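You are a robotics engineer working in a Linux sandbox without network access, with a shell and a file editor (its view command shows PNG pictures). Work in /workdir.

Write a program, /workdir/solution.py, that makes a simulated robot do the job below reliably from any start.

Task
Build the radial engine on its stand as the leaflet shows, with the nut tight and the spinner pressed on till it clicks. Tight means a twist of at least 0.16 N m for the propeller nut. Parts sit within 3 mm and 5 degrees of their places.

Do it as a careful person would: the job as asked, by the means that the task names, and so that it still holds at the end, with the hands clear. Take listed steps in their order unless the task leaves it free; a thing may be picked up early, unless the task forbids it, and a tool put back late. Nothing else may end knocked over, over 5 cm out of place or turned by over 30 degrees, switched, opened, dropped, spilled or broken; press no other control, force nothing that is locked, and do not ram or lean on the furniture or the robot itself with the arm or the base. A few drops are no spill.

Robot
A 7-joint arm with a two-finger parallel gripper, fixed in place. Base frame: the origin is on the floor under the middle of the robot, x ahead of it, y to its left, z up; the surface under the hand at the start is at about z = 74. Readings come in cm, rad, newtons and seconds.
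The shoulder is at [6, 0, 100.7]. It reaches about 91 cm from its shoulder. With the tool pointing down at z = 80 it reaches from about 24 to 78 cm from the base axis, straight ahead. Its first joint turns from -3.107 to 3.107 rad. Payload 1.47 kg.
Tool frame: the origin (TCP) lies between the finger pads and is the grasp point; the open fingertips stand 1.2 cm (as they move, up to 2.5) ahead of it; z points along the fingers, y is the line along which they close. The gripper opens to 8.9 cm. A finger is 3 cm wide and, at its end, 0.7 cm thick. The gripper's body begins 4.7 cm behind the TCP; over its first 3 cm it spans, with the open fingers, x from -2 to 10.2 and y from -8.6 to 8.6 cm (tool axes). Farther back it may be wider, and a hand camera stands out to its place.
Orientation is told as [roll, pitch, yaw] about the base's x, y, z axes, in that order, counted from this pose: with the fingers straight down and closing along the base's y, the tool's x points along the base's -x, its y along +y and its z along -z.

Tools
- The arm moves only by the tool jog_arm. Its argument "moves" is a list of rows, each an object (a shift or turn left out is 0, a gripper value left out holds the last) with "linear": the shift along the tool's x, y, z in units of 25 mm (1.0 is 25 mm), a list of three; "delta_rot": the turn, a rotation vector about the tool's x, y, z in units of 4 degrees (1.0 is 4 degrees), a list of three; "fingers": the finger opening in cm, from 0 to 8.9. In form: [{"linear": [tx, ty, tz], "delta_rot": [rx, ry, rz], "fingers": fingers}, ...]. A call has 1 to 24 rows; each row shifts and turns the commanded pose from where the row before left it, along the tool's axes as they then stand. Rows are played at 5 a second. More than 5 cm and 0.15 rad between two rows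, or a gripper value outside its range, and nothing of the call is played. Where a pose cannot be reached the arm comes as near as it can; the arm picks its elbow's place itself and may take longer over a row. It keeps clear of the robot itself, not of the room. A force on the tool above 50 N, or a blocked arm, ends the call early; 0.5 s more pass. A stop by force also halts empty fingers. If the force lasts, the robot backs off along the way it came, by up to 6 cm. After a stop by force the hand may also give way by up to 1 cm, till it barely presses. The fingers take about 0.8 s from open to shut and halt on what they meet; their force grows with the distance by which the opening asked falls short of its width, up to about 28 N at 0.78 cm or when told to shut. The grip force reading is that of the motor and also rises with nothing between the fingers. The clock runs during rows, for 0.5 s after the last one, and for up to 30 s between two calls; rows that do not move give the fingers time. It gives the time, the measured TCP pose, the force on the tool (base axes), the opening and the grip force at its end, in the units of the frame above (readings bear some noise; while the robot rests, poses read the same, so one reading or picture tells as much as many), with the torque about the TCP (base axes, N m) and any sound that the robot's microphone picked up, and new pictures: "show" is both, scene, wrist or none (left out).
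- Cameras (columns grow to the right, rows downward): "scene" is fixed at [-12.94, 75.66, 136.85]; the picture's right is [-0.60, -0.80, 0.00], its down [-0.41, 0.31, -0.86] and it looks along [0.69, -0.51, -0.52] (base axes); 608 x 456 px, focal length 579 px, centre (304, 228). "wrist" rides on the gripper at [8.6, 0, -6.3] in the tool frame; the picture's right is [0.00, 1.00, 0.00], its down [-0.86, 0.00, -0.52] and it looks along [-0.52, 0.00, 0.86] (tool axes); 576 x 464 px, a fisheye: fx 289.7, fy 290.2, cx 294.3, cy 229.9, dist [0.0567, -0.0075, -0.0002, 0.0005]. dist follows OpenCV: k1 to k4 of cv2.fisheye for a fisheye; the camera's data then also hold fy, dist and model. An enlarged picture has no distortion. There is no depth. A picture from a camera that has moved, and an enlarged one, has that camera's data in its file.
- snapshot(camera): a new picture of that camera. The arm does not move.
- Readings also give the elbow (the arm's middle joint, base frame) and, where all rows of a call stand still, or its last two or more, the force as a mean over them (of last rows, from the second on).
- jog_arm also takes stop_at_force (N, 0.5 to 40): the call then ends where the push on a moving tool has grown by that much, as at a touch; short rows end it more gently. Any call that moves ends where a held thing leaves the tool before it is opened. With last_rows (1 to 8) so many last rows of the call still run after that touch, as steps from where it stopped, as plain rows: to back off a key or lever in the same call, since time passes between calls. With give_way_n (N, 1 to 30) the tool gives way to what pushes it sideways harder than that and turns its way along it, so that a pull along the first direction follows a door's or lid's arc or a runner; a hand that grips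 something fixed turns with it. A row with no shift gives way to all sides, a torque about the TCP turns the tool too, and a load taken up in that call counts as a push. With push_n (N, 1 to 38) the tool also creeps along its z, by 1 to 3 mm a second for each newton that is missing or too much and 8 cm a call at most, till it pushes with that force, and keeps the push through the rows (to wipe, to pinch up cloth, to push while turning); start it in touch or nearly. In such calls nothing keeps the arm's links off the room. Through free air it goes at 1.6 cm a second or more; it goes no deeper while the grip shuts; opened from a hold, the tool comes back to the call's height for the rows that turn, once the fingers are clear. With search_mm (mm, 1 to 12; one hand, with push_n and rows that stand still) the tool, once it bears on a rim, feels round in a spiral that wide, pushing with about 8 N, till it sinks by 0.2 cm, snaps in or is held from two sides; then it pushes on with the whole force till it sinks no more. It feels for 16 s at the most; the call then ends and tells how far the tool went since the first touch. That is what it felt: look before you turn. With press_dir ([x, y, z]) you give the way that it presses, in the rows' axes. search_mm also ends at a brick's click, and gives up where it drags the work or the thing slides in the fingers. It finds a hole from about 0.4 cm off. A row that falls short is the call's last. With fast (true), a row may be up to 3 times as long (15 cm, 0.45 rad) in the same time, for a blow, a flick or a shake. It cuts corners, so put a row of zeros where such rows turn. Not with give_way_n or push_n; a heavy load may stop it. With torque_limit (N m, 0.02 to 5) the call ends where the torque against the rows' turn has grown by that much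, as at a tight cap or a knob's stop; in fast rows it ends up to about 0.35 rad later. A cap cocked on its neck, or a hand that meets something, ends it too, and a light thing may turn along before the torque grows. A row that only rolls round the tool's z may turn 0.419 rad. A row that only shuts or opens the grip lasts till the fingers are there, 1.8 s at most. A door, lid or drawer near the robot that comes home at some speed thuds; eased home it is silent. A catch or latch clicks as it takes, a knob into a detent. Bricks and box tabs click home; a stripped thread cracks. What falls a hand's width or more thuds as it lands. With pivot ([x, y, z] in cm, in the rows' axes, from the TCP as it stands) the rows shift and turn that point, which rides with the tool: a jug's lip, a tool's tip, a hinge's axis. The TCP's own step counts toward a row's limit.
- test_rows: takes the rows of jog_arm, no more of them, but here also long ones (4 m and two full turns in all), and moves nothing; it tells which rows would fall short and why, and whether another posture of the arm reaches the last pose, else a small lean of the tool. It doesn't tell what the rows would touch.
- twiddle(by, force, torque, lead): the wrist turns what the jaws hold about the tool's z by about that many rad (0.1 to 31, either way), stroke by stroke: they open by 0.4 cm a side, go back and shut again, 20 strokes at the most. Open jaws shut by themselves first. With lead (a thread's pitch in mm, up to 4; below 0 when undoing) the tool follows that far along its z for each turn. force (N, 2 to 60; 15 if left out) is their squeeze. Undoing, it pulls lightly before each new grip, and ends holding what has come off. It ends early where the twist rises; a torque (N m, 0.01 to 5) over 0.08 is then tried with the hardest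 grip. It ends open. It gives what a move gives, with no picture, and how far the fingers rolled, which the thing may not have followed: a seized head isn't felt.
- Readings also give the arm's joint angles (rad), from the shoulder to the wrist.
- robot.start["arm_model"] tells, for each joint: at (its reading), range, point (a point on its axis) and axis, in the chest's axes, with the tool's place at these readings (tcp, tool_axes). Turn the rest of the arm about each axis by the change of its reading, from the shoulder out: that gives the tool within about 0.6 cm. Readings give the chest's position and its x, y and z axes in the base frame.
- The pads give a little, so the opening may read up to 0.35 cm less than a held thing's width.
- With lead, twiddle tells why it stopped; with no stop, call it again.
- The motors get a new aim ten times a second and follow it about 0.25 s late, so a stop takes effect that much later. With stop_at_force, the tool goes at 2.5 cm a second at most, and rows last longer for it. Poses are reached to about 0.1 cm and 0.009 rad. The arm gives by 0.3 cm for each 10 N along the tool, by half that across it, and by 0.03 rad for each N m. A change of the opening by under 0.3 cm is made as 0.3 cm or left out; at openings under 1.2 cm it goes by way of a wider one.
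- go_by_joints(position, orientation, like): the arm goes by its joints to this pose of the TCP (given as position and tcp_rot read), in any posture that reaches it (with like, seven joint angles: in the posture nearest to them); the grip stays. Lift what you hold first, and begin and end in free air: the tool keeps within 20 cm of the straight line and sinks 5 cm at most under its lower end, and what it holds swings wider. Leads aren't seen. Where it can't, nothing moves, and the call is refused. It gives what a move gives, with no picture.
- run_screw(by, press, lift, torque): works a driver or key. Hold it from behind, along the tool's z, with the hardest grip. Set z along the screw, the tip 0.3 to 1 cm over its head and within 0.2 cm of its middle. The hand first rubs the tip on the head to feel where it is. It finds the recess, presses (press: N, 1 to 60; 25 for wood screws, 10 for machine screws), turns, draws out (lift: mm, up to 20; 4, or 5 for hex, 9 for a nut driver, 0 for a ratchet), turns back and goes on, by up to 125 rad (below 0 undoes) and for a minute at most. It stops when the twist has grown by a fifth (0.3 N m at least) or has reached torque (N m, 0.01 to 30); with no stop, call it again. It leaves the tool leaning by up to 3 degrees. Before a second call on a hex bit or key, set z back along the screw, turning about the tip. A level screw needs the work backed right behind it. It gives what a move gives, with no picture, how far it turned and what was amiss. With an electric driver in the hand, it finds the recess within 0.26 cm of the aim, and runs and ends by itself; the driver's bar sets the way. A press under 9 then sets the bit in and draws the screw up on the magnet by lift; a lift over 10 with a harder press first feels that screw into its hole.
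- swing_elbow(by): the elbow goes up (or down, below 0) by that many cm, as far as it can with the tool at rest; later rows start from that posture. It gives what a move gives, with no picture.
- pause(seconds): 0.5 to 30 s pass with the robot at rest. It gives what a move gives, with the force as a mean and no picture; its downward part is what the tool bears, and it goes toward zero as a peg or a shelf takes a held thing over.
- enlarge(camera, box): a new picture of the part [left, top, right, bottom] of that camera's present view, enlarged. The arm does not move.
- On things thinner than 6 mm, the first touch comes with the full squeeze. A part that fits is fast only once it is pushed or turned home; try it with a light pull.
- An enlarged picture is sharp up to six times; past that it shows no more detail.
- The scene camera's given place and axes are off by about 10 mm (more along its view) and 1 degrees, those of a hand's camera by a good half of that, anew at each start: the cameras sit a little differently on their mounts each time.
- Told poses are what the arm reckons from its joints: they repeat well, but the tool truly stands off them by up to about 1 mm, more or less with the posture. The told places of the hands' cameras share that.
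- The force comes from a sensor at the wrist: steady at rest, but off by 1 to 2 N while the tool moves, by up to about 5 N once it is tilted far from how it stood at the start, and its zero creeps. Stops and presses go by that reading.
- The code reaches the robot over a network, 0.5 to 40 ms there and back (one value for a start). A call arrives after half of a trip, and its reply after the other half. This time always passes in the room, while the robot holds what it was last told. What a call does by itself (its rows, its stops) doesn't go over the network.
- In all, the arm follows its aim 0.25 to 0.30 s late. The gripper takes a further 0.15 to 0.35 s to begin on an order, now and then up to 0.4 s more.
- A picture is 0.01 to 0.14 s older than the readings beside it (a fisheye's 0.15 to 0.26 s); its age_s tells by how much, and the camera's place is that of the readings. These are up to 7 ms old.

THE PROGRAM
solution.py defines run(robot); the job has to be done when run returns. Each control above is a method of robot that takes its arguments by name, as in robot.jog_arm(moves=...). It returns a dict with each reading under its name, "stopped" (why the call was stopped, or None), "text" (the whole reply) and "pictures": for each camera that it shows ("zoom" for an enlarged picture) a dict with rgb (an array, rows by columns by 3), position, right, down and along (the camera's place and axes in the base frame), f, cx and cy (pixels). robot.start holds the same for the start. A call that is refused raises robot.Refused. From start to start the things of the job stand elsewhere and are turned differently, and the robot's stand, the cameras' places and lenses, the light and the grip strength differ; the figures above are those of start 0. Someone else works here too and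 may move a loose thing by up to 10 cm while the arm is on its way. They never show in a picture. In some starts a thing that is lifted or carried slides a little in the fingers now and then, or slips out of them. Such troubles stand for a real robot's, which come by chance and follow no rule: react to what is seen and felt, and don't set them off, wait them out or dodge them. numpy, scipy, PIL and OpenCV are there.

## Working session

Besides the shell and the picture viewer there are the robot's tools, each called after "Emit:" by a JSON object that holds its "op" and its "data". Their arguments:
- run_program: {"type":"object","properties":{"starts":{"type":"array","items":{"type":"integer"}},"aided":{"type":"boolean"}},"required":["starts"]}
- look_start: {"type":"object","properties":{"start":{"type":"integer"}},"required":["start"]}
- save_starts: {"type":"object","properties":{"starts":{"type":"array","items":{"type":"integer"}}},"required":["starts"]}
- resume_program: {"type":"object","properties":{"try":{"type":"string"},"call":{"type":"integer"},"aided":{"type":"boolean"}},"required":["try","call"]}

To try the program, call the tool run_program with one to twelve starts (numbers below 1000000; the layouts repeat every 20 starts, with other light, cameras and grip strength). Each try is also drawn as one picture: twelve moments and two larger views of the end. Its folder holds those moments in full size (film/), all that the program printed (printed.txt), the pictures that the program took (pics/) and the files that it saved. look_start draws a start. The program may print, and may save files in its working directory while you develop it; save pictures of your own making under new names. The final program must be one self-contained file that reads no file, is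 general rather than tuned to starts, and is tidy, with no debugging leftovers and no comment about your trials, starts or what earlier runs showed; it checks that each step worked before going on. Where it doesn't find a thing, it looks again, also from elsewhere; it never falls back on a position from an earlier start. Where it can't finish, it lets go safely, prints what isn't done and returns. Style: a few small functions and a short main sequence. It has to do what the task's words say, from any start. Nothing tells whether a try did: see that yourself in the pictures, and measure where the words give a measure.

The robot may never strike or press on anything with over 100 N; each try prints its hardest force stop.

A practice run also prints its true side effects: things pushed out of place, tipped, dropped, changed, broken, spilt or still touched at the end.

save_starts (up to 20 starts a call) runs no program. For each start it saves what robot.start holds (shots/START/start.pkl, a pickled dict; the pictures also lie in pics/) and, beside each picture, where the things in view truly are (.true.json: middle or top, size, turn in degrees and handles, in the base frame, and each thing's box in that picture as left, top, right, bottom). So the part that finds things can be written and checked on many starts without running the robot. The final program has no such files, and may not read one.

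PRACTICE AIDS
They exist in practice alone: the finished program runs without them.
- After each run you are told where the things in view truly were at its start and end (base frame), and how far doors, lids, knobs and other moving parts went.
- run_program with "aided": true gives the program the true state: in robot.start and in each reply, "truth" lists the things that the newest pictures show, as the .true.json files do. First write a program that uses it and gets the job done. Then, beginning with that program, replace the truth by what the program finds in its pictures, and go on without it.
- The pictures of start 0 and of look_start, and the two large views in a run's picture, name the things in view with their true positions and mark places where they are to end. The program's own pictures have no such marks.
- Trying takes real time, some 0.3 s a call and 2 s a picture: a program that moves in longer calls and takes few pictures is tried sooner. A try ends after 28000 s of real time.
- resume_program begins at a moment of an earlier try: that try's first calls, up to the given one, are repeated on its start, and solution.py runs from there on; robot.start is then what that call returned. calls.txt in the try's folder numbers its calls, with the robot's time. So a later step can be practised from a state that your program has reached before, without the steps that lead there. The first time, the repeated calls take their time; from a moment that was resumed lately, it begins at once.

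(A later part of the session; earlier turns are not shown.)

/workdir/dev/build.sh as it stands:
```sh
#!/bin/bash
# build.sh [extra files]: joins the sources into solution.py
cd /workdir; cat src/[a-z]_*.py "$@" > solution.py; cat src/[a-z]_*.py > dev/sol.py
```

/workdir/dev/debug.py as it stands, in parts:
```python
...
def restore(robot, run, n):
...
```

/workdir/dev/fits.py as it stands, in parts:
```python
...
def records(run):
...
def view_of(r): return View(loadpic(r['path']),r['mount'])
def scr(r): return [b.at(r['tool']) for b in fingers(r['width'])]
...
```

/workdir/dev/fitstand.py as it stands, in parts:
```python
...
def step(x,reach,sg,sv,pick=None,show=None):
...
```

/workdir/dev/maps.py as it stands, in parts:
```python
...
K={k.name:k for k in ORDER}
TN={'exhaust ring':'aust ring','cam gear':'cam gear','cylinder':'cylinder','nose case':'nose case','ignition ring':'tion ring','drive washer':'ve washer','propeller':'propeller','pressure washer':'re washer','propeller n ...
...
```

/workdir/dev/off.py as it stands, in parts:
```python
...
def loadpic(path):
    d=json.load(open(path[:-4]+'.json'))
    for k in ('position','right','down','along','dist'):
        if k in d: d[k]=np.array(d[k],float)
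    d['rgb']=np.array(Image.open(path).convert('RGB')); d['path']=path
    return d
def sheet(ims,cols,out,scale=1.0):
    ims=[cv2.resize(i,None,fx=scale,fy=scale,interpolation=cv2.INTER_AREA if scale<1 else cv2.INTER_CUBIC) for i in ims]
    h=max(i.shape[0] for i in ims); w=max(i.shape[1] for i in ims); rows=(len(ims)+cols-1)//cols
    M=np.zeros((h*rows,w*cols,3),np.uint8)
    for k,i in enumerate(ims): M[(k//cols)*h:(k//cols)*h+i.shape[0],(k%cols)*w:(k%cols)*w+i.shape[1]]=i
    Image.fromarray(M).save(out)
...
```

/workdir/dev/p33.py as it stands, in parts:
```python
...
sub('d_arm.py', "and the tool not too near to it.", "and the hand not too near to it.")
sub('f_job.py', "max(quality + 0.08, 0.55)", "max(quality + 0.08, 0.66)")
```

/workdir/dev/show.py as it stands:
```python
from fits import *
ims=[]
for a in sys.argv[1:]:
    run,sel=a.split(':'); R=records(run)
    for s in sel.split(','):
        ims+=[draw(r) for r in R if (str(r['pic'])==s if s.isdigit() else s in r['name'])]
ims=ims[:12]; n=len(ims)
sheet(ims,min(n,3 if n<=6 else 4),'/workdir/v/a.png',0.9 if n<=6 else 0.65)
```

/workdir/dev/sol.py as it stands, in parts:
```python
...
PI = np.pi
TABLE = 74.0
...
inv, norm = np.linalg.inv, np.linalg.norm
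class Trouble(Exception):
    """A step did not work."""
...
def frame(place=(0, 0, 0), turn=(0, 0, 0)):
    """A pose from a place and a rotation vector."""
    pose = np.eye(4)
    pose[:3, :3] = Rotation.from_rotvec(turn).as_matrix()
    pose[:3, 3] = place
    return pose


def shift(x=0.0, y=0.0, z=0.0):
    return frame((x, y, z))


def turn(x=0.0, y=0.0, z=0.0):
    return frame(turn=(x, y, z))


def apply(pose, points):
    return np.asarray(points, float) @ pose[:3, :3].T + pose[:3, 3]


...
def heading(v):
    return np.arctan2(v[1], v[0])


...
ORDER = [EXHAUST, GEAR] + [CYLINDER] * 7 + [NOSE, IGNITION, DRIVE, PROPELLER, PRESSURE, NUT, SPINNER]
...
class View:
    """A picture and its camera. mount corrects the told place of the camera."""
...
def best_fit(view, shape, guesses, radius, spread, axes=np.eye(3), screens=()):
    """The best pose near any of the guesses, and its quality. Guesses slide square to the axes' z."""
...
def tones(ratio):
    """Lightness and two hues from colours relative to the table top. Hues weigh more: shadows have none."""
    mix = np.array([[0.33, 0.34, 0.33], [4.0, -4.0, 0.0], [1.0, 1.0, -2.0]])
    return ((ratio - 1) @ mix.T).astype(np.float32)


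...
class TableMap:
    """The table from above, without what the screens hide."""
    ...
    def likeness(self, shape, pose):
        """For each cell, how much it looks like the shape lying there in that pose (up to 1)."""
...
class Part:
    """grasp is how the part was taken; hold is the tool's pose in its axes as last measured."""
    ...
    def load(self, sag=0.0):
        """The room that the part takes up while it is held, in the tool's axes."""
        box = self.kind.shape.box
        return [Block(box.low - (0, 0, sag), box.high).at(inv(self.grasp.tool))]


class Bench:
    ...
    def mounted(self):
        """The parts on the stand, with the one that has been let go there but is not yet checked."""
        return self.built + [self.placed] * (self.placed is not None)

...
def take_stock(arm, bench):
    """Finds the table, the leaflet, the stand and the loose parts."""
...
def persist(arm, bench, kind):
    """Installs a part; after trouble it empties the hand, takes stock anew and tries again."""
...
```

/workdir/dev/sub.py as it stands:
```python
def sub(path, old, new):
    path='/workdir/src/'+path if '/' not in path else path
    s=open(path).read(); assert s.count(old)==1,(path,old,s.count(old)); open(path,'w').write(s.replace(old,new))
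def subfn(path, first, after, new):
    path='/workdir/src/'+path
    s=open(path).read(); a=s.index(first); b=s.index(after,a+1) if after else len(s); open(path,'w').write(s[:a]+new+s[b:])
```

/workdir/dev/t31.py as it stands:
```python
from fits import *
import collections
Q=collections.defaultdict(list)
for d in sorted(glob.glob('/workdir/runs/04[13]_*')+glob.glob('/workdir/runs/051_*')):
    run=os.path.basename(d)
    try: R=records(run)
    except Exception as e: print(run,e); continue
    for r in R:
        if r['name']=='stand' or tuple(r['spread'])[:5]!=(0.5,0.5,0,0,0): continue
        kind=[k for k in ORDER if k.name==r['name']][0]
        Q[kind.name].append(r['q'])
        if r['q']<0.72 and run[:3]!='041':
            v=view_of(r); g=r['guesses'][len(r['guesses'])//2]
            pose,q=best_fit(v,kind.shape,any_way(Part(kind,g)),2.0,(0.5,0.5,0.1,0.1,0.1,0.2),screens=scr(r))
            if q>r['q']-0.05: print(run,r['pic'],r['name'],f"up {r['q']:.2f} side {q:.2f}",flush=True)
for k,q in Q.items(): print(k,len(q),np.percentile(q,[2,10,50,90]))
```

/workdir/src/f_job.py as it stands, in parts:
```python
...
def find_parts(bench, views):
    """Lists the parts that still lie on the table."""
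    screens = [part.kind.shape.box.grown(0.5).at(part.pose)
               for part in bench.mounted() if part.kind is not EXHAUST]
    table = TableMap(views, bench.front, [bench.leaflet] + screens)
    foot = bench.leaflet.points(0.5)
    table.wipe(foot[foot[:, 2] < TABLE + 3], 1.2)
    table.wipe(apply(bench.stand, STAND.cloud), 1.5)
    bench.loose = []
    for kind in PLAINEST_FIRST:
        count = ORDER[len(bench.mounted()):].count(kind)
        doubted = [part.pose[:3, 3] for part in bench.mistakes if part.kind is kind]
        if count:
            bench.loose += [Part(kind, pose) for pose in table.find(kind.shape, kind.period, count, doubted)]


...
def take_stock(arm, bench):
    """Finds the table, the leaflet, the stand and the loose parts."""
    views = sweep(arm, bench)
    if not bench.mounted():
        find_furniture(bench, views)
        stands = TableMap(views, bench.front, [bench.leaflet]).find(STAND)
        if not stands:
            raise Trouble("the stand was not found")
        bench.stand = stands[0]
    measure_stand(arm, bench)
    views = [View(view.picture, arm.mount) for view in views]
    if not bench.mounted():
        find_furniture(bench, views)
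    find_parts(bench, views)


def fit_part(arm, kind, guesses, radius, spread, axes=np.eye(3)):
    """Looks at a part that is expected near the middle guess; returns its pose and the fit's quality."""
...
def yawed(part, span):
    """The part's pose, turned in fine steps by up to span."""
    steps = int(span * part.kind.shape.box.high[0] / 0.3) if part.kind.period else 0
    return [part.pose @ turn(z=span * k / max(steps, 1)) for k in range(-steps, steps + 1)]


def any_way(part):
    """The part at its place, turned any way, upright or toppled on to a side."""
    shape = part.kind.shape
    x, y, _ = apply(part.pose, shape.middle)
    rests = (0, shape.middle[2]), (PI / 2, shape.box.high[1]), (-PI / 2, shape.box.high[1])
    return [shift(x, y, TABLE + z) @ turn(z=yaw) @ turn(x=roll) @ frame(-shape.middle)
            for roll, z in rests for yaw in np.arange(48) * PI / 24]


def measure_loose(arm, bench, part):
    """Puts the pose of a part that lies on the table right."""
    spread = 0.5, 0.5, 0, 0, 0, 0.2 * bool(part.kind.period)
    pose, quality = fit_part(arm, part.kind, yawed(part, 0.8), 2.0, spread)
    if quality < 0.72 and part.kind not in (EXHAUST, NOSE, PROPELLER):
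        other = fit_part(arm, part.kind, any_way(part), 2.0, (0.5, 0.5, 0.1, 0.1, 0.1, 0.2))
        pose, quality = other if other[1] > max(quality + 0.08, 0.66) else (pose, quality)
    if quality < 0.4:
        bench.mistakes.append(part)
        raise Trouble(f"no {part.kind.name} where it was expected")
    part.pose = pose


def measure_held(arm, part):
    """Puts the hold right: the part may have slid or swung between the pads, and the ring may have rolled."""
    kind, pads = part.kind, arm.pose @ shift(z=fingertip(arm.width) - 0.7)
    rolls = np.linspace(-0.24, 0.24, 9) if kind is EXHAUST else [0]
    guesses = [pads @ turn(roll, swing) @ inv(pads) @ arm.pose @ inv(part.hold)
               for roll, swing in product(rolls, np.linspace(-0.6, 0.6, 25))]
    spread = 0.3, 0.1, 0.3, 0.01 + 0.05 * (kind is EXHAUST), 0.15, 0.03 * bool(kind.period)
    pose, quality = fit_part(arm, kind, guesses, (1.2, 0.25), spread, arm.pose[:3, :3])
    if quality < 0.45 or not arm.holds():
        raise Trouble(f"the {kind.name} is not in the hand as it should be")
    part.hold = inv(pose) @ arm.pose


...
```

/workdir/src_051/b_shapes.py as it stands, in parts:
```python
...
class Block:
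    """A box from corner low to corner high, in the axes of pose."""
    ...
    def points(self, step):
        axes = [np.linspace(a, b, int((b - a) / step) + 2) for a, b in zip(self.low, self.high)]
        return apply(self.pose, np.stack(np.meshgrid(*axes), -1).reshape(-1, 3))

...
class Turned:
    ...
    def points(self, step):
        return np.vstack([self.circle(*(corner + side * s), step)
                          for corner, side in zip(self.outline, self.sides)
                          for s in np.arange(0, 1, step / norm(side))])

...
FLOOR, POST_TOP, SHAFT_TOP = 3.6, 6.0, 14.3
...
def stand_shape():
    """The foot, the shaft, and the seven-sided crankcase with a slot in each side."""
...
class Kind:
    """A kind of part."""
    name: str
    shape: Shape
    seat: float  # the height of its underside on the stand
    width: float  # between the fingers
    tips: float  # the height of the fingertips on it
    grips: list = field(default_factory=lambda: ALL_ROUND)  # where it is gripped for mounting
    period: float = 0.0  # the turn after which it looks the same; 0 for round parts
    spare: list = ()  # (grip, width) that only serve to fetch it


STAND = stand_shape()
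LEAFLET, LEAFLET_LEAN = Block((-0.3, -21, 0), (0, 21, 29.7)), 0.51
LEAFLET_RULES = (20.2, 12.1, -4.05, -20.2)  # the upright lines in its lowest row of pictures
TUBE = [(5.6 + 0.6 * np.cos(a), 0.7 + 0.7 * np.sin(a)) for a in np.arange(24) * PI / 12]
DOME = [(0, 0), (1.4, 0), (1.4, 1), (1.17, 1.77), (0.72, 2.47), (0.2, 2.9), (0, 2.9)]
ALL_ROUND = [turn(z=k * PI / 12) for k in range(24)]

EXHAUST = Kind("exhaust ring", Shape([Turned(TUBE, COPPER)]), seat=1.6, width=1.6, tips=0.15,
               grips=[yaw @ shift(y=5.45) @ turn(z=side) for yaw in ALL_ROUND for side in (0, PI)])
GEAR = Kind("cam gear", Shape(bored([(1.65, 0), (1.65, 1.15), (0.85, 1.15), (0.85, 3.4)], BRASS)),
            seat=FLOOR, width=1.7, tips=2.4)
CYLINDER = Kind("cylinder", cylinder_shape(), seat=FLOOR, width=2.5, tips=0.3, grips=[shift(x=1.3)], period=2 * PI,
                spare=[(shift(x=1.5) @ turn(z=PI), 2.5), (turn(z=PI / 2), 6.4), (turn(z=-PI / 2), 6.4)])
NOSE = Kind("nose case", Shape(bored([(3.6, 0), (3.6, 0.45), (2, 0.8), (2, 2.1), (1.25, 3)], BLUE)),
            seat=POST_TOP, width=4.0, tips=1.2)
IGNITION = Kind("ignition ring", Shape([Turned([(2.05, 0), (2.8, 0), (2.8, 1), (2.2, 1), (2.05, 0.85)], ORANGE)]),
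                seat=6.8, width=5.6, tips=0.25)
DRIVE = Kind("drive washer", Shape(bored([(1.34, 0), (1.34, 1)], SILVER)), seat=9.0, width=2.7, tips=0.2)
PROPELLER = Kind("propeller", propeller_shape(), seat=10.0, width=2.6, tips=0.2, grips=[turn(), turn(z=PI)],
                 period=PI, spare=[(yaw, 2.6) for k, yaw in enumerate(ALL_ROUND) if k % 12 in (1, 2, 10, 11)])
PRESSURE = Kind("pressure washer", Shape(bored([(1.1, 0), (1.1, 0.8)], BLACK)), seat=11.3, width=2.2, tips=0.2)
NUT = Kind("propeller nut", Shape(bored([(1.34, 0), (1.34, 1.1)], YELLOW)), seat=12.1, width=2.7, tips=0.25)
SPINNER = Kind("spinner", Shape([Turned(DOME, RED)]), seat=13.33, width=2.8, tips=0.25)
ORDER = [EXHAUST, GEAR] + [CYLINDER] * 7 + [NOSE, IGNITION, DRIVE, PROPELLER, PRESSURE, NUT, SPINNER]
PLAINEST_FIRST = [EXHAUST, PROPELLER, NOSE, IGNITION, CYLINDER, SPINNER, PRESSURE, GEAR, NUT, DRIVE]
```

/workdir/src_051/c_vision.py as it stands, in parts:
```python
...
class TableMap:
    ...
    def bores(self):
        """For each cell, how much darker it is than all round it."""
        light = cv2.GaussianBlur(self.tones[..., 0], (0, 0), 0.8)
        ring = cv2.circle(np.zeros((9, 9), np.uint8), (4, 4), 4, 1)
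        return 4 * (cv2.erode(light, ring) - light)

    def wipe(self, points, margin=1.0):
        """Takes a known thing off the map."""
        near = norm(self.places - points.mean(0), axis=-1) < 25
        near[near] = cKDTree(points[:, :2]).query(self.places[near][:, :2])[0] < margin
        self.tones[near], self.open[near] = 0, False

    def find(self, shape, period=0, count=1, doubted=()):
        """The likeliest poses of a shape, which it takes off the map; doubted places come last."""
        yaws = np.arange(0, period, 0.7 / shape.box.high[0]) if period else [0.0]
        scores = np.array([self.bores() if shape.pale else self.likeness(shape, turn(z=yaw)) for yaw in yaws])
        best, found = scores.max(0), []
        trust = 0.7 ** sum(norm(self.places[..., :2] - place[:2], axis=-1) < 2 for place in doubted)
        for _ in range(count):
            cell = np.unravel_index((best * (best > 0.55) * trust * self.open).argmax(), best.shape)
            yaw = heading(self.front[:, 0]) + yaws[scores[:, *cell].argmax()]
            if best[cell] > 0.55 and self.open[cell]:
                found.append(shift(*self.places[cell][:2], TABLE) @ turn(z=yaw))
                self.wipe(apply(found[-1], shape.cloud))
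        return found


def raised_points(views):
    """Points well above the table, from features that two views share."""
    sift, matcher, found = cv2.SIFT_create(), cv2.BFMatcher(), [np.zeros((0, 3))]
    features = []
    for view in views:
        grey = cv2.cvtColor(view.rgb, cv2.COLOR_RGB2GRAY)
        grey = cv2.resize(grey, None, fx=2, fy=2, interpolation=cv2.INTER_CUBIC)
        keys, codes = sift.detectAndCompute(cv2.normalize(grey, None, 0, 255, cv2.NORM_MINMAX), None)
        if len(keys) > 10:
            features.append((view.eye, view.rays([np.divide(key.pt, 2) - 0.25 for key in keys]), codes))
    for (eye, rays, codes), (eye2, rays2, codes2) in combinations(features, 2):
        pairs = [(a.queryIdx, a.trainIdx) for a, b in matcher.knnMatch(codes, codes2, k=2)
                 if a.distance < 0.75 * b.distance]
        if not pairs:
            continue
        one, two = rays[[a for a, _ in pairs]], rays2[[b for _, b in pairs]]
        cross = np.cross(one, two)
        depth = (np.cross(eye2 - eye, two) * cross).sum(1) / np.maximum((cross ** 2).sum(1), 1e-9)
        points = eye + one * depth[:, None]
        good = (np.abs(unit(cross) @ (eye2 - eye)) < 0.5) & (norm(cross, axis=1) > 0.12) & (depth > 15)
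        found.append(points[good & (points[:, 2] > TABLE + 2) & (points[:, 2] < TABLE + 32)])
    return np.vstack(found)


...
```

```bash
cd /workdir && for d in $(ls -d runs/054*); do echo $d; grep -E "TOPPLED|cannot|TROUBLE|READY" $d/log.txt | cut -c1-150; sed -n '/READY/,$p' $d/log.txt | grep -v -E "fit stand|calibrate" | cut -c1-700; done
```

```text
runs/054_start83
[53 t109] TOPPLED cam gear [11.32 42.46 74.  ]
[71 t139] TOPPLED spinner [49.  45.5 74. ]
[89 t166] TOPPLED pressure washer [63.59 25.21 74.  ]
[107 t195] TOPPLED drive washer [40.51 21.1  74.  ]
[125 t223] TOPPLED propeller nut [42.06 14.7  74.  ]
[143 t251] TOPPLED ignition ring [57.66 10.55 74.  ]
[149 t264] cannot topple cylinder
[154 t269] cannot topple cylinder
[159 t277] cannot topple cylinder
[177 t305] TOPPLED cylinder [27.4 63.3 74. ]
[182 t314] cannot topple cylinder
[187 t323] cannot topple cylinder
[193 t334] cannot topple cylinder
[198 t340] cannot topple cylinder
[203 t346] cannot topple cylinder
[203 t346] READY
[203 t346] READY
[204 t350] withdraw (0.0s) post [  1.65  54.01 107.98   1.57  -0.    -0.  ] w 8.05 q [ 1.59  0.23  0.06  1.44 -0.01  1.48  1.58] F [-0.2, -0.1, -0.2]
[238 t410]   TRUTH aust ring[42.3, 36.3, 74.7]/0 cam gear[8.8, 43.1, 75.6]/90 nose case[27.8, 30.4, 75.5]/0 tion ring[56.2, 13.5, 76.8]/90 ve washer[37.9, 23.9, 75.4]/90 propeller[14.4, 79.4, 74.6]/0 re washer[62.3, 27.7, 74.4]/180  cylinder[25.0, 63.7, 75.2]/90  cylinder[16.5, 36.9, 75.2]/0  cylinder[9.1, 68.0, 75.2]/0  cylinder[9.5, 52.6, 75.2]/0  cylinder[6.1, 58.8, 75.2]/0  cylinder[-1.6, 64.8, 75.2]/0  cylinder[1.6, 77.1, 75.2]/0 eller nut[39.4, 17.3, 75.4]/90 spinner[46.9, 47.0, 75.2]/105
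[238 t410] find_parts (5.0s) exhaust rin[42.4 36.3] propeller[14.2 79.2] nose case[27.8 30.4] cylinder[ 6.4 58.8] cylinder[ 9.5 52.6] cylinder[ 9.5 68.1] cylinder[16.5 36.6] cylinder[-1.3 65.3] cylinder[25.  64.2] cylinder[ 1.4 77.3] spinner[46.7 47.2] pressure wa[62.2 27.6] cam gear[ 8.6 43.1] propeller n[39.5 17.2]
[238 t410] take_stock (18.2s) 
[238 t410] CHECKPOINT x
[242 t433]   fit cylinder q=0.85 d=[-0.34 -0.05  0.  ] r(deg)=[ 0.   -0.    6.37] err [-0.06 -0.06  0.  ] yaw -0.5 truetilt 0
[247 t442]   fit cylinder q=0.82 d=[-0.09 -0.01 -0.  ] r(deg)=[0.   0.   2.54] err [-0.08 -0.03 -0.  ] yaw -0.2 truetilt 0
[252 t448]   fit cylinder q=0.84 d=[-0.45 -0.21 -0.  ] r(deg)=[-0.  -0.  -8.3] err [-0.09 -0.08 -0.  ] yaw -0.2 truetilt 0
[257 t456]   fit cylinder q=0.85 d=[-0.02  0.18  0.  ] r(deg)=[-0.   -0.    1.58] err [-0.03 -0.1   0.  ] yaw -0.0 truetilt 0
[262 t464]   fit cylinder q=0.81 d=[-0.36 -0.49 -0.  ] r(deg)=[ -0.    -0.   -10.05] err [-0.04 -0.02 -0.  ] yaw 0.3 truetilt 0
[267 t471]   fit cylinder q=0.47 d=[-0.03 -0.74 -0.  ] r(deg)=[ 0.   -0.    5.69] err [ 0.   -0.21 -0.  ] yaw -1.1 truetilt 90
[269 t473]   fit cylinder q=0.77 d=[-0.11 -0.86 -0.26] r(deg)=[ 111.76 -140.23    0.23] err [-0.08 -0.34 -0.21] yaw 0.1 truetilt 90
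[273 t481]   fit cylinder q=0.51 d=[ 0.19  0.12 -0.  ] r(deg)=[ 0.    0.   -0.35] err [ 0.11 -0.22 -0.21] yaw -0.2 truetilt 90
[275 t482]   fit cylinder q=0.76 d=[ 0.07  0.21 -0.04] r(deg)=[   1.05    0.49 -103.27] err [-0.01 -0.13  0.01] yaw -0.3 truetilt 90
[280 t493]   fit cylinder q=0.71 d=[-0.    0.01 -0.  ] r(deg)=[0.   0.   0.49] err [-0.01 -0.12  0.01] yaw 0.2 truetilt 90
[282 t494]   fit cylinder q=0.71 d=[-0.02  0.01 -0.05] r(deg)=[   0.58    0.7  -102.66] err [-0.03 -0.12 -0.  ] yaw 0.3 truetilt 90
[286 t502]   fit spinner q=0.37 d=[-0.6   0.24  0.  ] r(deg)=[ 0. -0. -0.] err [-0.78  0.42  0.25] yaw 0.0 truetilt 105
[288 t504]   fit spinner q=0.95 d=[ 0.13 -0.2  -0.22] r(deg)=[  -5.59   17.48 -124.48] err [-0.04 -0.02 -0.02] yaw 0.0 truetilt 105
[293 t511]   fit pressure washer q=0.89 d=[ 0.05  0.01 -0.  ] r(deg)=[-0. -0.  0.] err [-0.05 -0.12 -0.  ] yaw 0.0 truetilt 180
[299 t523]   fit cam gear q=0.34 d=[-0.18  0.04  0.  ] r(deg)=[ 0. -0. -0.] err [-0.43  0.04  0.1 ] yaw 0.0 truetilt 90
[301 t525]   fit cam gear q=0.83 d=[ 0.17 -0.09 -0.13] r(deg)=[143.38 108.5   -0.  ] err [-0.08 -0.09 -0.08] yaw 0.0 truetilt 90
[307 t538]   fit propeller nut q=0.38 d=[-0.67  0.59 -0.  ] r(deg)=[-0. -0.  0.] err [-0.6   0.46 -0.85] yaw 0.0 truetilt 90
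[309 t539]   fit propeller nut q=0.88 d=[-0.09  0.05  0.03] r(deg)=[   0.02    0.13 -135.59] err [-0.03 -0.08 -0.03] yaw 0.0 truetilt 90
runs/054_start88
[71 t140] TOPPLED spinner [ 24.89 -48.03  74.  ]
[89 t167] TOPPLED pressure washer [ 14.25 -40.56  74.  ]
[108 t200] TOPPLED drive washer [ 42.61 -16.47  74.  ]
[126 t229] TOPPLED propeller nut [ 27.97 -37.76  74.  ]
[144 t257] TOPPLED ignition ring [ 24.53 -29.05  74.  ]
[150 t269] cannot topple cylinder
[155 t274] cannot topple cylinder
[160 t282] cannot topple cylinder
[165 t286] cannot topple cylinder
[170 t293] cannot topple cylinder
[175 t298] cannot topple cylinder
[180 t305] cannot topple cylinder
[185 t310] cannot topple cylinder
[191 t320] cannot topple cylinder
[209 t348] TOPPLED cylinder [60.52  7.58 74.  ]
[214 t353] cannot topple cylinder
[219 t361] cannot topple cylinder
[219 t361] READY
[219 t361] READY
[220 t365] withdraw (0.0s) post [  0.14  54.07 108.07   1.57  -0.01  -0.  ] w 4.11 q [ 0.25  0.23 -0.13  1.43  0.03  1.49  1.55] F [-0.3, -0.6, 0.2]
[253 t424]   TRUTH aust ring[44.0, -30.8, 74.7]/0 cam gear[58.4, -27.1, 75.7]/0 nose case[37.0, -49.6, 75.5]/0 tion ring[21.3, -28.8, 76.8]/90 ve washer[40.1, -19.2, 75.4]/90 propeller[83.2, -5.3, 74.6]/0 re washer[10.6, -40.6, 75.1]/90  cylinder[76.6, -17.6, 75.2]/0  cylinder[57.0, -6.0, 75.2]/0  cylinder[44.8, -8.4, 75.2]/0  cylinder[64.4, -1.8, 75.2]/0  cylinder[72.3, 13.1, 75.2]/0  cylinder[87.9, 11.3, 75.2]/0  cylinder[58.5, 8.9, 75.2]/90 eller nut[24.3, -38.3, 75.4]/90 spinner[22.5, -49.0, 75.2]/105
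[253 t424] find_parts (5.1s) exhaust rin[ 44. -31.] propeller[83.3 -5.6] nose case[ 37.  -49.5] cylinder[44.9 -8.4] cylinder[64.5 -1.7] cylinder[58.7  8.7] cylinder[57.2 -6.6] cylinder[72.9 13.1] cylinder[ 77.  -18.3] cylinder[88.8 11.2] spinner[ 22.3 -49.2] pressure wa[ 10.7 -40.6] cam gear[ 58.4 -27.4] propeller n[ 24.2 -38.3] drive washe[72.4 -1.7]
[253 t424] take_stock (17.6s) 
[253 t424] CHECKPOINT x
[258 t448]   fit cylinder q=0.81 d=[-0.06 -0.13 -0.  ] r(deg)=[-0.   -0.    2.66] err [ 0.06 -0.12 -0.  ] yaw -0.7 truetilt 0
[263 t455]   fit cylinder q=0.83 d=[ 0.03 -0.16 -0.  ] r(deg)=[-0.    0.   -6.84] err [ 0.1  -0.03 -0.  ] yaw -0.2 truetilt 0
[269 t465]   fit cylinder q=0.53 d=[-0.2   0.07 -0.  ] r(deg)=[ 0.  -0.  -5.2] err [ 0.   -0.16 -0.  ] yaw -1.2 truetilt 90
[271 t467]   fit cylinder q=0.77 d=[-0.36 -0.08 -0.37] r(deg)=[  -1.85   -0.13 -129.51] err [-0.16 -0.31 -0.32] yaw -0.5 truetilt 90
[275 t474]   fit cylinder q=0.57 d=[ 0.01  0.2  -0.  ] r(deg)=[-0.   -0.    0.92] err [-0.15 -0.11 -0.32] yaw 0.4 truetilt 90
[277 t476]   fit cylinder q=0.71 d=[ 0.17  0.18 -0.07] r(deg)=[   0.59    0.68 -129.33] err [ 0.01 -0.13 -0.02] yaw -0.3 truetilt 90
[282 t485]   fit cylinder q=0.81 d=[-0.2   0.49 -0.  ] r(deg)=[-0.    0.    7.33] err [ 0.03 -0.1  -0.  ] yaw -0.3 truetilt 0
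[288 t498]   fit spinner q=0.45 d=[0.02 0.04 0.  ] r(deg)=[-0.  0. -0.] err [-0.2  -0.14  0.25] yaw 0.0 truetilt 105
[290 t500]   fit spinner q=0.52 d=[-0.    0.04  0.16] r(deg)=[ 38.05 114.14 106.26] err [-0.22 -0.14  0.36] yaw 0.0 truetilt 105
[295 t506]   fit pressure washer q=0.36 d=[-0.05  0.1   0.  ] r(deg)=[ 0.  0. -0.] err [ 0.07  0.05 -0.7 ] yaw 0.0 truetilt 90
[297 t508]   fit pressure washer q=0.94 d=[-0.1   0.05 -0.02] r(deg)=[ 124.53 -129.05    0.72] err [ 0.02  0.   -0.02] yaw 0.0 truetilt 90
[303 t520]   fit cam gear q=0.88 d=[-0.03  0.21 -0.  ] r(deg)=[0. 0. 0.] err [ 0.   -0.08 -0.  ] yaw 0.0 truetilt 0
[308 t528]   fit propeller nut q=0.34 d=[ 0.63  0.33 -0.  ] r(deg)=[ 0. -0.  0.] err [ 0.5   0.33 -0.85] yaw 0.0 truetilt 90
[310 t530]   fit propeller nut q=0.92 d=[ 0.22 -0.01 -0.04] r(deg)=[ -0.06   0.23 -89.76] err [ 0.08 -0.   -0.1 ] yaw 0.0 truetilt 90
[314 t537]   fit propeller nut q=0.81 d=[ 0.01 -0.01  0.  ] r(deg)=[ 0. -0.  0.] err [ 0.09 -0.01 -0.1 ] yaw 0.0 truetilt 90
```

```bash
cd /workdir/dev && cat maps.py | head -40; python show.py 054_start88:290,271,277 054_start83:288,275,301 2>&1 | tail -3
```

```text
from fits import *
import re, time
K={k.name:k for k in ORDER}
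TN={'exhaust ring':'aust ring','cam gear':'cam gear','cylinder':'cylinder','nose case':'nose case','ignition ring':'tion ring','drive washer':'ve washer','propeller':'propeller','pressure washer':'re washer','propeller nut':'eller nut','spinner':'spinner'}
def cases(pat):
    for d in sorted(glob.glob(f'/workdir/runs/{pat}*')):
        if not os.path.exists(d+'/points.pkl'): continue
        P=[]
        with open(d+'/points.pkl','rb') as f:
            while True:
                try: P.append(pickle.load(f))
                except EOFError: break
        W=sorted([p for p in glob.glob(d+'/pics/*wrist.png') if not os.path.basename(p).startswith('000_')],key=lambda p:int(os.path.basename(p).split('_')[0]))
        T=[(int(l[1:].split()[0]),l) for l in open(d+'/log.txt') if 'TRUTH' in l]
        if len(W)!=6*len(T): print('skip',d,len(W),len(T)); continue
        for i,(n,l) in enumerate(T):
            p=[p for p in P if p['n']==n]
            if not p: continue
            p=p[0]; truth=[(a.strip(),np.array(eval(b))) for a,b in re.findall(r'([a-z ]+)(\[.*?\])/',l.split('TRUTH')[1])]
            if not truth:
                if p['built'] or i: continue
                truth=[(t['name'][-9:].strip(),np.array(t['centre'])) for c in ('scene','wrist') for t in json.load(open(f"/workdir/shots/{int(d.split('start')[1])%20}/pics/000_{c}.true.json"))['things']]
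            b=Bench(p['bearing']); b.front,b.stand=p['front'],p['stand']; b.leaflet=Block(*p['leaflet'][:2],pose=p['leaflet'][2]); b.built=[Part(K[a],c) for a,c in p['built']]
            yield os.path.basename(d),n,b,[View(loadpic(w),p['mount']) for w in W[6*i:6*i+6]],truth
if __name__=='__main__':
    tot=bad=0
    for pat in sys.argv[1:]:
        for d,n,b,views,truth in cases(pat):
            t=time.time(); find_parts(b,views); out=[]
            for k in dict.fromkeys(ORDER[len(b.built):]):
                got=[p for p in b.loose if p.kind is k]
                if len(got)<ORDER[len(b.built):].count(k): out.append(f'MISSING {k.name}')
                for p in got:
                    e=min([norm(p.pose[:2,3]-c[:2]) for a,c in truth if a==TN[k.name]]+[99]); tot+=1
                    if e>1.3: out.append(f'{k.name} {p.pose[:2,3]} off {e:.1f}')
            bad+=len(out)
            if out: print(d,n,len(b.built),str(out)[:200],flush=True)
    print(tot,bad)
```

View /workdir/v/a.png

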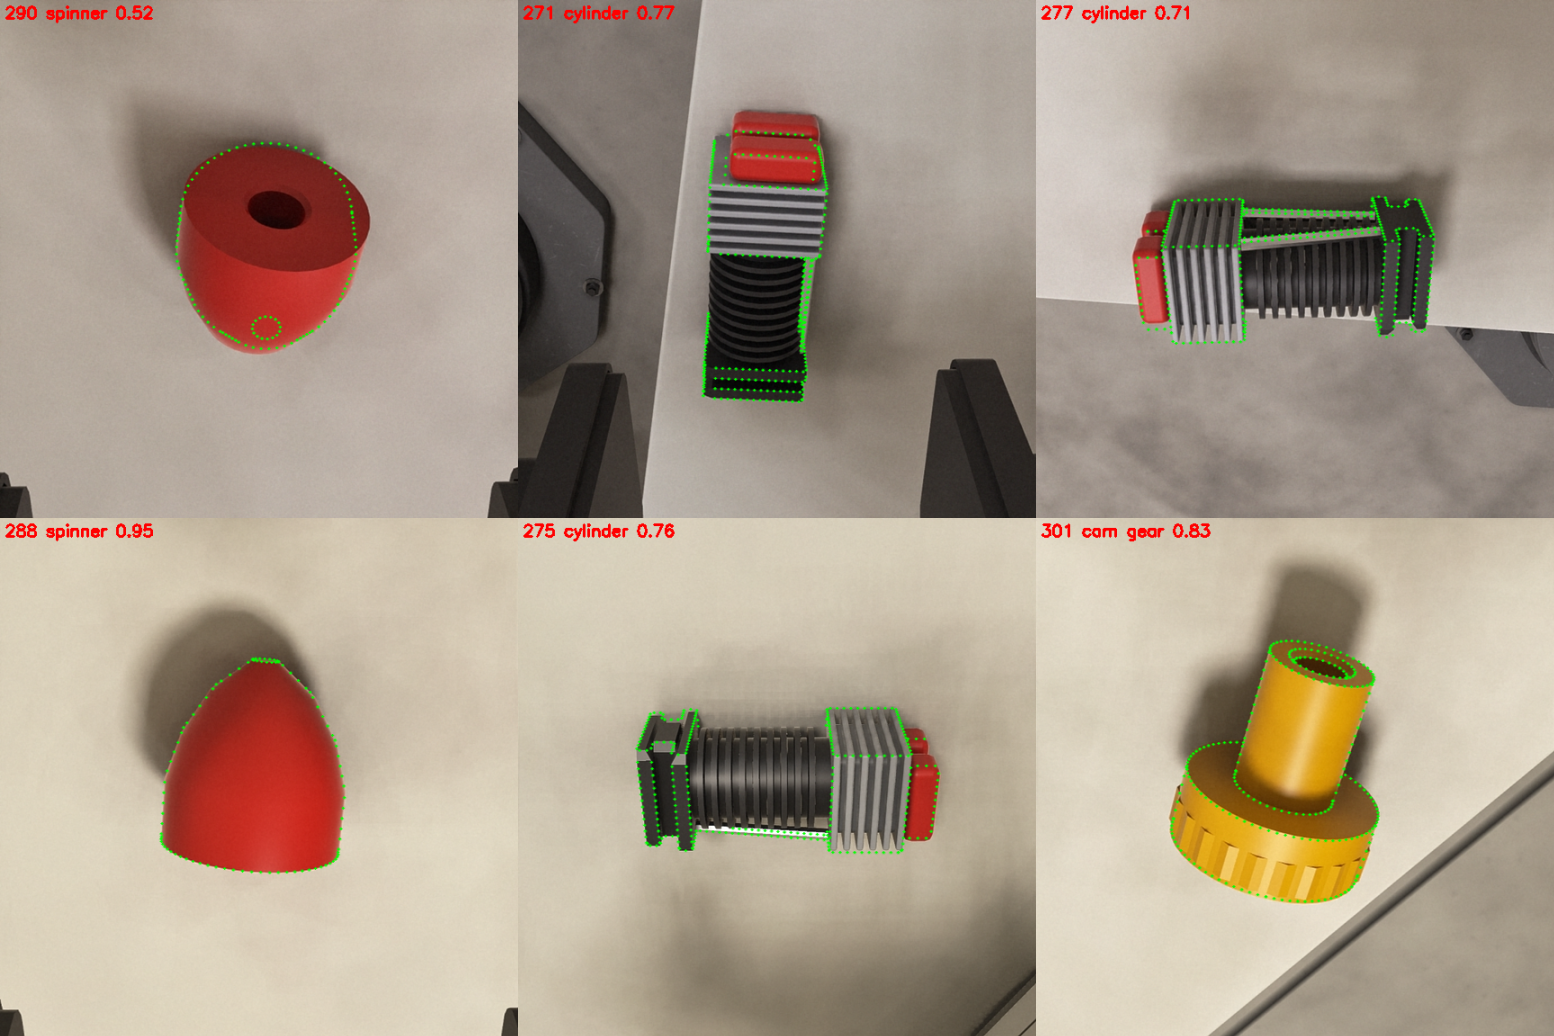

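```bash
cd /workdir/dev && cat > p34.py <<'EOF'
from sub import *
sub('b_shapes.py', '''    spare: list = ()  # (grip, width) that only serve to fetch it
''', '''    spare: list = ()  # (grip, width) that only serve to fetch it
    rolls: list = (PI / 2,)  # the turns about its x in which it may lie toppled

    def rests(self, step, toppled=True):
        """The poses in which it may lie, turned so finely that its ends move by step."""
        poses = []
        for roll in (0, *self.rolls) if toppled else (0,):
            rolled = turn(x=roll) @ frame(-self.shape.middle)
            rest = shift(z=-apply(rolled, self.shape.skin)[:, 2].min()) @ rolled
            yaws = np.arange(0, 2 * PI if roll else self.period, step / norm(self.shape.box.high))
            poses += [turn(z=yaw) @ rest for yaw in yaws] or [rest]
        return poses
''')
sub('b_shapes.py', '''               grips=[yaw @ shift(y=5.45) @ turn(z=side) for yaw in ALL_ROUND for side in (0, PI)])''',
 '''               grips=[yaw @ shift(y=5.45) @ turn(z=side) for yaw in ALL_ROUND for side in (0, PI)], rolls=())''')
sub('b_shapes.py', "seat=FLOOR, width=1.7, tips=2.4)", "seat=FLOOR, width=1.7, tips=2.4, rolls=(PI / 2, 1.91))")
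sub('b_shapes.py', "(turn(z=-PI / 2), 6.4)])", "(turn(z=-PI / 2), 6.4)],\n                rolls=(PI / 2, -PI / 2))")
sub('b_shapes.py', "seat=POST_TOP, width=4.0, tips=1.2)", "seat=POST_TOP, width=4.0, tips=1.2, rolls=())")
sub('b_shapes.py', "                 period=PI, spare=[(yaw, 2.6) for k, yaw in enumerate(ALL_ROUND) if k % 12 in (1, 2, 10, 11)])",
  "                 period=PI, spare=[(yaw, 2.6) for k, yaw in enumerate(ALL_ROUND) if k % 12 in (1, 2, 10, 11)],\n                 rolls=())")
sub('b_shapes.py', "seat=13.33, width=2.8, tips=0.25)", "seat=13.33, width=2.8, tips=0.25, rolls=(PI / 2, 1.84))")
subfn('f_job.py', 'def any_way(', 'def measure_held(', '''def measure_loose(arm, bench, part):
    """Puts the pose of a part that lies on the table right; in doubt it tries every way that the part may lie."""
    kind = part.kind
    pose, quality = fit_part(arm, kind, yawed(part, 0.8), 2.0, (0.5, 0.5, 0, 0, 0, 0.2 * bool(kind.period)))
    if quality < 0.7 and kind.rolls:
        place = shift(*apply(part.pose, kind.shape.middle)[:2], TABLE)
        other = fit_part(arm, kind, [place @ rest for rest in kind.rests(0.3)], 2.0, (0.5, 0.5, 0, 0, 0, 0.2))
        pose, quality = other if other[1] > max(quality + 0.08, 0.64) else (pose, quality)
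    if quality < 0.4:
        bench.mistakes.append(part)
        raise Trouble(f"no {kind.name} where it was expected")
    part.pose = pose


''')
EOF
python p34.py; bash build.sh; cat > t32.py <<'EOF'
from maps import *
for pat in ('054_start83','054_start88'):
    R=records(pat)
    for r in R:
        if r['name']=='stand' or len(r['guesses'])<100: continue
        kind=K[r['name']]; v=view_of(r); t=time.time()
        place=shift(*apply(r['guesses'][0],kind.shape.middle)[:2],TABLE); G=[place@x for x in kind.rests(0.3)]
        pose,q=best_fit(v,kind.shape,G,2.0,(0.5,0.5,0,0,0,0.2),screens=scr(r))
        print(pat,r['pic'],r['name'],len(G),f"was {r['q']:.2f} now {q:.2f} top {pose[:3,2]} mid {apply(pose,kind.shape.middle)} {time.time()-t:.1f}s",flush=True)
    d=glob.glob(f'/workdir/runs/{pat}*')[0]
    p=pickle.load(open(d+'/points.pkl','rb'))
    W=sorted([p for p in glob.glob(d+'/pics/*wrist.png')],key=lambda p:int(os.path.basename(p).split('_')[0]))[-6:]
    views=[View(loadpic(w),p['mount']) for w in W]
    T=TableMap(views,p['front'],[Block(*p['leaflet'][:2],pose=p['leaflet'][2])])
    l=[l for l in open(d+'/log.txt') if 'TRUTH' in l][-1]
    truth=[(a.strip(),np.array(eval(b))) for a,b in re.findall(r'([a-z ]+)(\[.*?\])/',l.split('TRUTH')[1])]
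    ims=[]
    for kind in (IGNITION,DRIVE,PRESSURE,NUT,GEAR,SPINNER):
        c=[c for a,c in truth if a==TN[kind.name]][0]; near=norm(T.places[...,:2]-c[:2],axis=-1)<1.5
        P=kind.rests(0.7); S=np.array([T.likeness(kind.shape,x) for x in P])
        print(kind.name,len(P),'upright',S[0][near].max().round(2),'lying',S[1:][:,near].max().round(2),'elsewhere',S[1:][:,~near&T.open].max().round(2))
        i,j=np.argwhere(near).mean(0).astype(int); ims.append(np.clip(T.tones[max(i-25,0):i+25,j-25:j+25,:1].repeat(3,2)*200+170,0,255).astype(np.uint8))
    sheet(ims,6,f'/workdir/v/{pat[-2:]}.png',4)
EOF
python t32.py | cut -c1-160; cd .. && python mont.py v/a.png 1 1 v/83.png v/88.png
```

```text
054_start83 269 cylinder 264 was 0.77 now 0.65 top [-0.97  0.23 -0.  ] mid [25.   63.55 75.25] 1.0s
054_start83 275 cylinder 264 was 0.76 now 0.72 top [ 0.97 -0.24  0.  ] mid [24.97 63.57 75.25] 1.0s
054_start83 282 cylinder 264 was 0.71 now 0.69 top [ 0.98 -0.22 -0.  ] mid [25.   63.58 75.25] 0.9s
054_start83 288 spinner 149 was 0.95 now 0.91 top [ 0.79 -0.56 -0.27] mid [46.88 46.97 75.23] 0.4s
054_start83 301 cam gear 175 was 0.83 now 0.79 top [ 0.96 -0.27  0.  ] mid [ 8.77 43.01 75.65] 0.7s
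054_start83 309 propeller nut 47 was 0.88 now 0.87 top [ 0.7  -0.71 -0.  ] mid [39.37 17.24 75.34] 0.2s
ignition ring 38 upright 0.51 lying 0.89 elsewhere 0.77
drive washer 21 upright 0.63 lying 0.4 elsewhere 0.6
pressure washer 17 upright 0.95 lying 0.75 elsewhere 0.78
propeller nut 21 upright 0.74 lying 0.84 elsewhere 0.73
cam gear 77 upright 0.87 lying 0.95 elsewhere 0.79
spinner 65 upright 0.97 lying 0.98 elsewhere 0.8
054_start88 271 cylinder 264 was 0.77 now 0.67 top [ 0.77 -0.64 -0.  ] mid [58.52  8.78 75.25] 0.9s
054_start88 277 cylinder 264 was 0.71 now 0.68 top [ 0.78 -0.63 -0.  ] mid [58.54  8.75 75.25] 0.9s
054_start88 290 spinner 149 was 0.52 now 0.90 top [ 0.91  0.33 -0.27] mid [ 22.55 -49.06  75.23] 0.4s
054_start88 297 pressure washer 38 was 0.94 now 0.94 top [-1.    0.04  0.  ] mid [ 10.61 -40.6   75.1 ] 0.2s
054_start88 310 propeller nut 47 was 0.92 now 0.91 top [ 1.  0. -0.] mid [ 24.38 -38.32  75.34] 0.2s
ignition ring 38 upright 0.4 lying 0.9 elsewhere 0.75
drive washer 21 upright 0.73 lying 0.5 elsewhere 0.73
pressure washer 17 upright 0.92 lying 0.87 elsewhere 0.74
propeller nut 21 upright 0.72 lying 0.9 elsewhere 0.7
cam gear 77 upright 0.93 lying 0.87 elsewhere 0.79
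spinner 65 upright 0.95 lying 0.96 elsewhere 0.76
```

View /workdir/v/a.png

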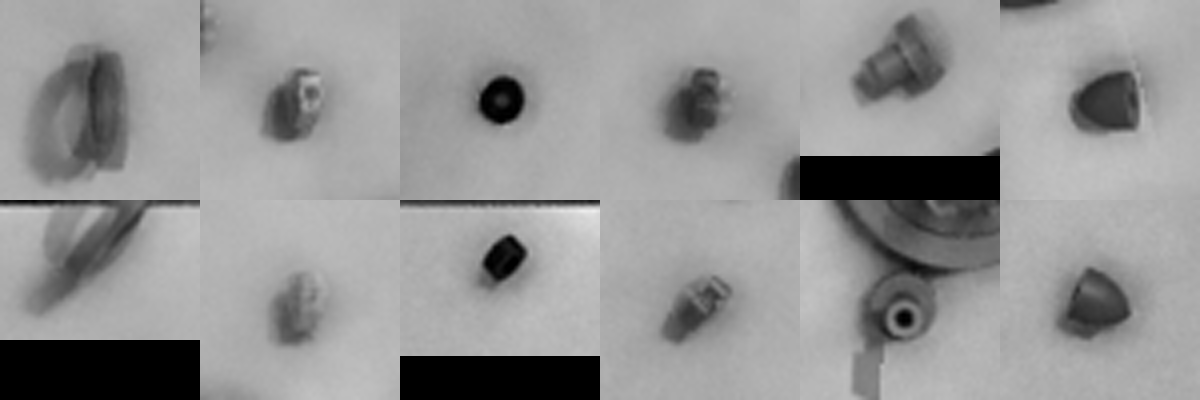

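```bash
cd /workdir/dev && cat > p35.py <<'EOF'
from sub import *
sub('b_shapes.py', "    def rests(self, step, toppled=True):", "    def rests(self, step):")
sub('b_shapes.py', "(0, *self.rolls) if toppled else (0,):", "(0, *self.rolls):")
sub('c_vision.py', '''        scores = np.array([self.bores() if shape.pale else self.likeness(shape, turn(z=yaw)) for yaw in yaws])
        best, found = scores.max(0), []
''', '''        scores = np.array([self.likeness(shape, turn(z=yaw)) for yaw in yaws])
        best, found = np.maximum(scores.max(0), self.bores() if shape.pale else 0), []
''')
sub('f_job.py', "max(quality + 0.08, 0.64)", "max(quality + 0.08, 0.6)")
EOF
python p35.py; bash build.sh; sed -i 's/any_way(Part(kind,g)),2.0,(0.5,0.5,0.1,0.1,0.1,0.2)/[shift(*apply(g,kind.shape.middle)[:2],TABLE)@x for x in kind.rests(0.3)],2.0,(0.5,0.5,0,0,0,0.2)/; s/if r\[.q.\]<0.72 and/if r["q"]<0.7 and kind.rolls and/; s/side {q:.2f}"/side {q:.2f} {pose[2,2]:.1f}"/' t31.py; (python t31.py | cut -c1-150 | head -40) ; (python maps.py 051_ 043_ | tail -12 | cut -c1-250)
```

```text
043_start55 278 cylinder up 0.41 side 0.81 1.0
043_start55 294 cylinder up 0.44 side 0.84 1.0
043_start56 65 cam gear up 0.22 side 0.24 -0.3
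043_start56 350 cylinder up 0.23 side 0.37 0.0
043_start57 363 ignition ring up 0.70 side 0.69 1.0
043_start60 445 drive washer up 0.68 side 0.69 1.0
043_start62 281 cylinder up 0.69 side 0.69 1.0
051_start80 403 drive washer up 0.61 side 0.61 1.0
051_start82 483 drive washer up 0.67 side 0.67 1.0
051_start83 544 propeller nut up 0.30 side 0.91 0.0
051_start83 588 propeller nut up 0.31 side 0.81 -0.0
051_start83 631 propeller nut up 0.31 side 0.91 0.0
051_start83 675 propeller nut up 0.29 side 0.83 -0.0
051_start83 718 propeller nut up 0.31 side 0.90 0.0
051_start83 764 propeller nut up 0.28 side 0.82 0.0
051_start83 807 propeller nut up 0.31 side 0.90 0.0
051_start85 399 drive washer up 0.69 side 0.68 1.0
051_start88 546 pressure washer up 0.03 side 0.04 0.0
051_start88 591 pressure washer up 0.13 side 0.19 -0.0
051_start88 634 pressure washer up 0.24 side 0.32 -0.0
051_start90 319 cylinder up 0.66 side 0.64 1.0
051_start90 401 ignition ring up 0.65 side 0.66 1.0
exhaust ring 42 [0.57 0.58 0.62 0.66]
cam gear 44 [0.24 0.82 0.85 0.88]
cylinder 350 [0.72 0.75 0.81 0.84]
nose case 40 [0.61 0.77 0.81 0.84]
ignition ring 44 [0.69 0.72 0.77 0.8 ]
drive washer 36 [0.65 0.69 0.77 0.82]
propeller 64 [0.74 0.76 0.81 0.84]
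pressure washer 41 [0.11 0.84 0.87 0.89]
propeller nut 57 [0.09 0.26 0.77 0.81]
spinner 37 [0.78 0.82 0.86 0.89]
051_start88 541 13 ['pressure washer [ 11.45 -56.86] off 29.1']
051_start88 586 13 ['pressure washer [ 53.22 -29.01] off 75.5']
051_start88 630 13 ['pressure washer [ 53.08 -29.15] off 75.3']
051_start88 673 13 ['pressure washer [ 58.82 -54.59] off 76.4']
589 4
```

```bash
cd /workdir && ls runs | tail -4 && diff <(cat src_051/*.py) <(cat src/*.py) | grep -c '^[<>]' && cat > dev/x31.py <<'EOF'
def run(robot):
    import os
    n = {410: 238, 424: 253}[min((410, 424), key=lambda t: abs(t - robot.start['clock']))]
    arm, bench = restore(robot, '054_start83' if n == 238 else '054_start88', n)
    take_stock(arm, bench)
    try:
        for kind in ORDER[len(bench.built):]:
            persist(arm, bench, kind)
    except Trouble as e:
        print('gave up', e)
EOF
bash dev/build.sh dev/debug.py dev/x31.py; grep -E "^ *(238|253)[ :.]" runs/054_start83/calls.txt runs/054_start88/calls.txt | cut -c1-160
```

```text
052_start88
053_start83
054_start83
054_start88
101
runs/054_start83/calls.txt:238 410.3 s enlarge
runs/054_start83/calls.txt:253 449.4 s jog_arm
runs/054_start88/calls.txt:238 395.8 s snapshot
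runs/054_start88/calls.txt:253 423.6 s enlarge
```

```bash
cd /workdir/dev && cat > p36.py <<'EOF'
from sub import *
subfn('b_shapes.py', "    def rests(self, step):", "STAND = stand_shape()", '''    def rests(self, step, rolls):
        """The poses in which it may lie with these rolls, turned so finely that its ends move by step."""
        poses = []
        for roll in rolls:
            rolled = turn(x=roll) @ frame(-self.shape.middle)
            rest = shift(z=-apply(rolled, self.shape.skin)[:, 2].min()) @ rolled
            yaws = np.arange(0, 2 * PI if roll else self.period, step / norm(self.shape.box.high))
            poses += [turn(z=yaw) @ rest for yaw in yaws] or [rest]
        return poses


''')
subfn('c_vision.py', "    def find(self, shape", "def raised_points(", '''    def find(self, shape, rests, count=1, doubted=()):
        """The likeliest poses of a shape in any of the rests, which it takes off the map; doubted places come last."""
        scores = np.array([self.likeness(shape, rest) for rest in rests])
        best, found = np.maximum(scores.max(0), self.bores() if shape.pale else 0), []
        trust = 0.7 ** sum(norm(self.places[..., :2] - place[:2], axis=-1) < 2 for place in doubted)
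        for _ in range(count):
            cell = np.unravel_index((best * (best > 0.55) * trust * self.open).argmax(), best.shape)
            if best[cell] > 0.55 and self.open[cell]:
                place = shift(*self.places[cell][:2], TABLE) @ turn(z=heading(self.front[:, 0]))
                found.append(place @ rests[scores[:, *cell].argmax()])
                self.wipe(apply(found[-1], shape.cloud))
        return found


''')
sub('c_vision.py', '"""The likeliest poses of a shape in any of the rests, which it takes off the map; doubted places come last."""', '"""The likeliest poses of a shape in these rests, which it takes off the map; doubted places come last."""')
sub('f_job.py', ".find(STAND)", ".find(STAND, [frame()])")
sub('f_job.py', '''    for kind in PLAINEST_FIRST:
        count = ORDER[len(bench.mounted()):].count(kind)
        doubted = [part.pose[:3, 3] for part in bench.mistakes if part.kind is kind]
        if count:
            bench.loose += [Part(kind, pose) for pose in table.find(kind.shape, kind.period, count, doubted)]
''', '''    for toppled, kind in product((False, True), PLAINEST_FIRST):
        count = ORDER.count(kind) - sum(part.kind is kind for part in bench.mounted() + bench.loose)
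        doubted = [part.pose[:3, 3] for part in bench.mistakes if part.kind is kind]
        rests = kind.rests(0.7, kind.rolls if toppled else [0])
        if count and rests:
            bench.loose += [Part(kind, pose) for pose in table.find(kind.shape, rests, count, doubted)]
''')
sub('f_job.py', '''        other = fit_part(arm, kind, [place @ rest for rest in kind.rests(0.3)], 2.0, (0.5, 0.5, 0, 0, 0, 0.2))
''', '''        guesses = [place @ rest for rest in kind.rests(0.3, [0, *kind.rolls])]
        other = fit_part(arm, kind, guesses, 2.0, (0.5, 0.5, 0, 0, 0, 0.2))
''')
EOF
python p36.py; bash build.sh dev/debug.py dev/x31.py; python maps.py 051_ 043_ 054_ | tail -12 | cut -c1-250
```

```text
051_start88 541 13 ['pressure washer [ 11.45 -56.86] off 29.1']
051_start88 586 13 ['pressure washer [ 53.22 -29.01] off 75.5']
051_start88 630 13 ['pressure washer [ 53.08 -29.15] off 75.3']
051_start88 673 13 ['pressure washer [ 58.82 -54.59] off 76.4']
054_start83 238 0 ['drive washer [-0.05 79.84] off 67.6']
621 5
```

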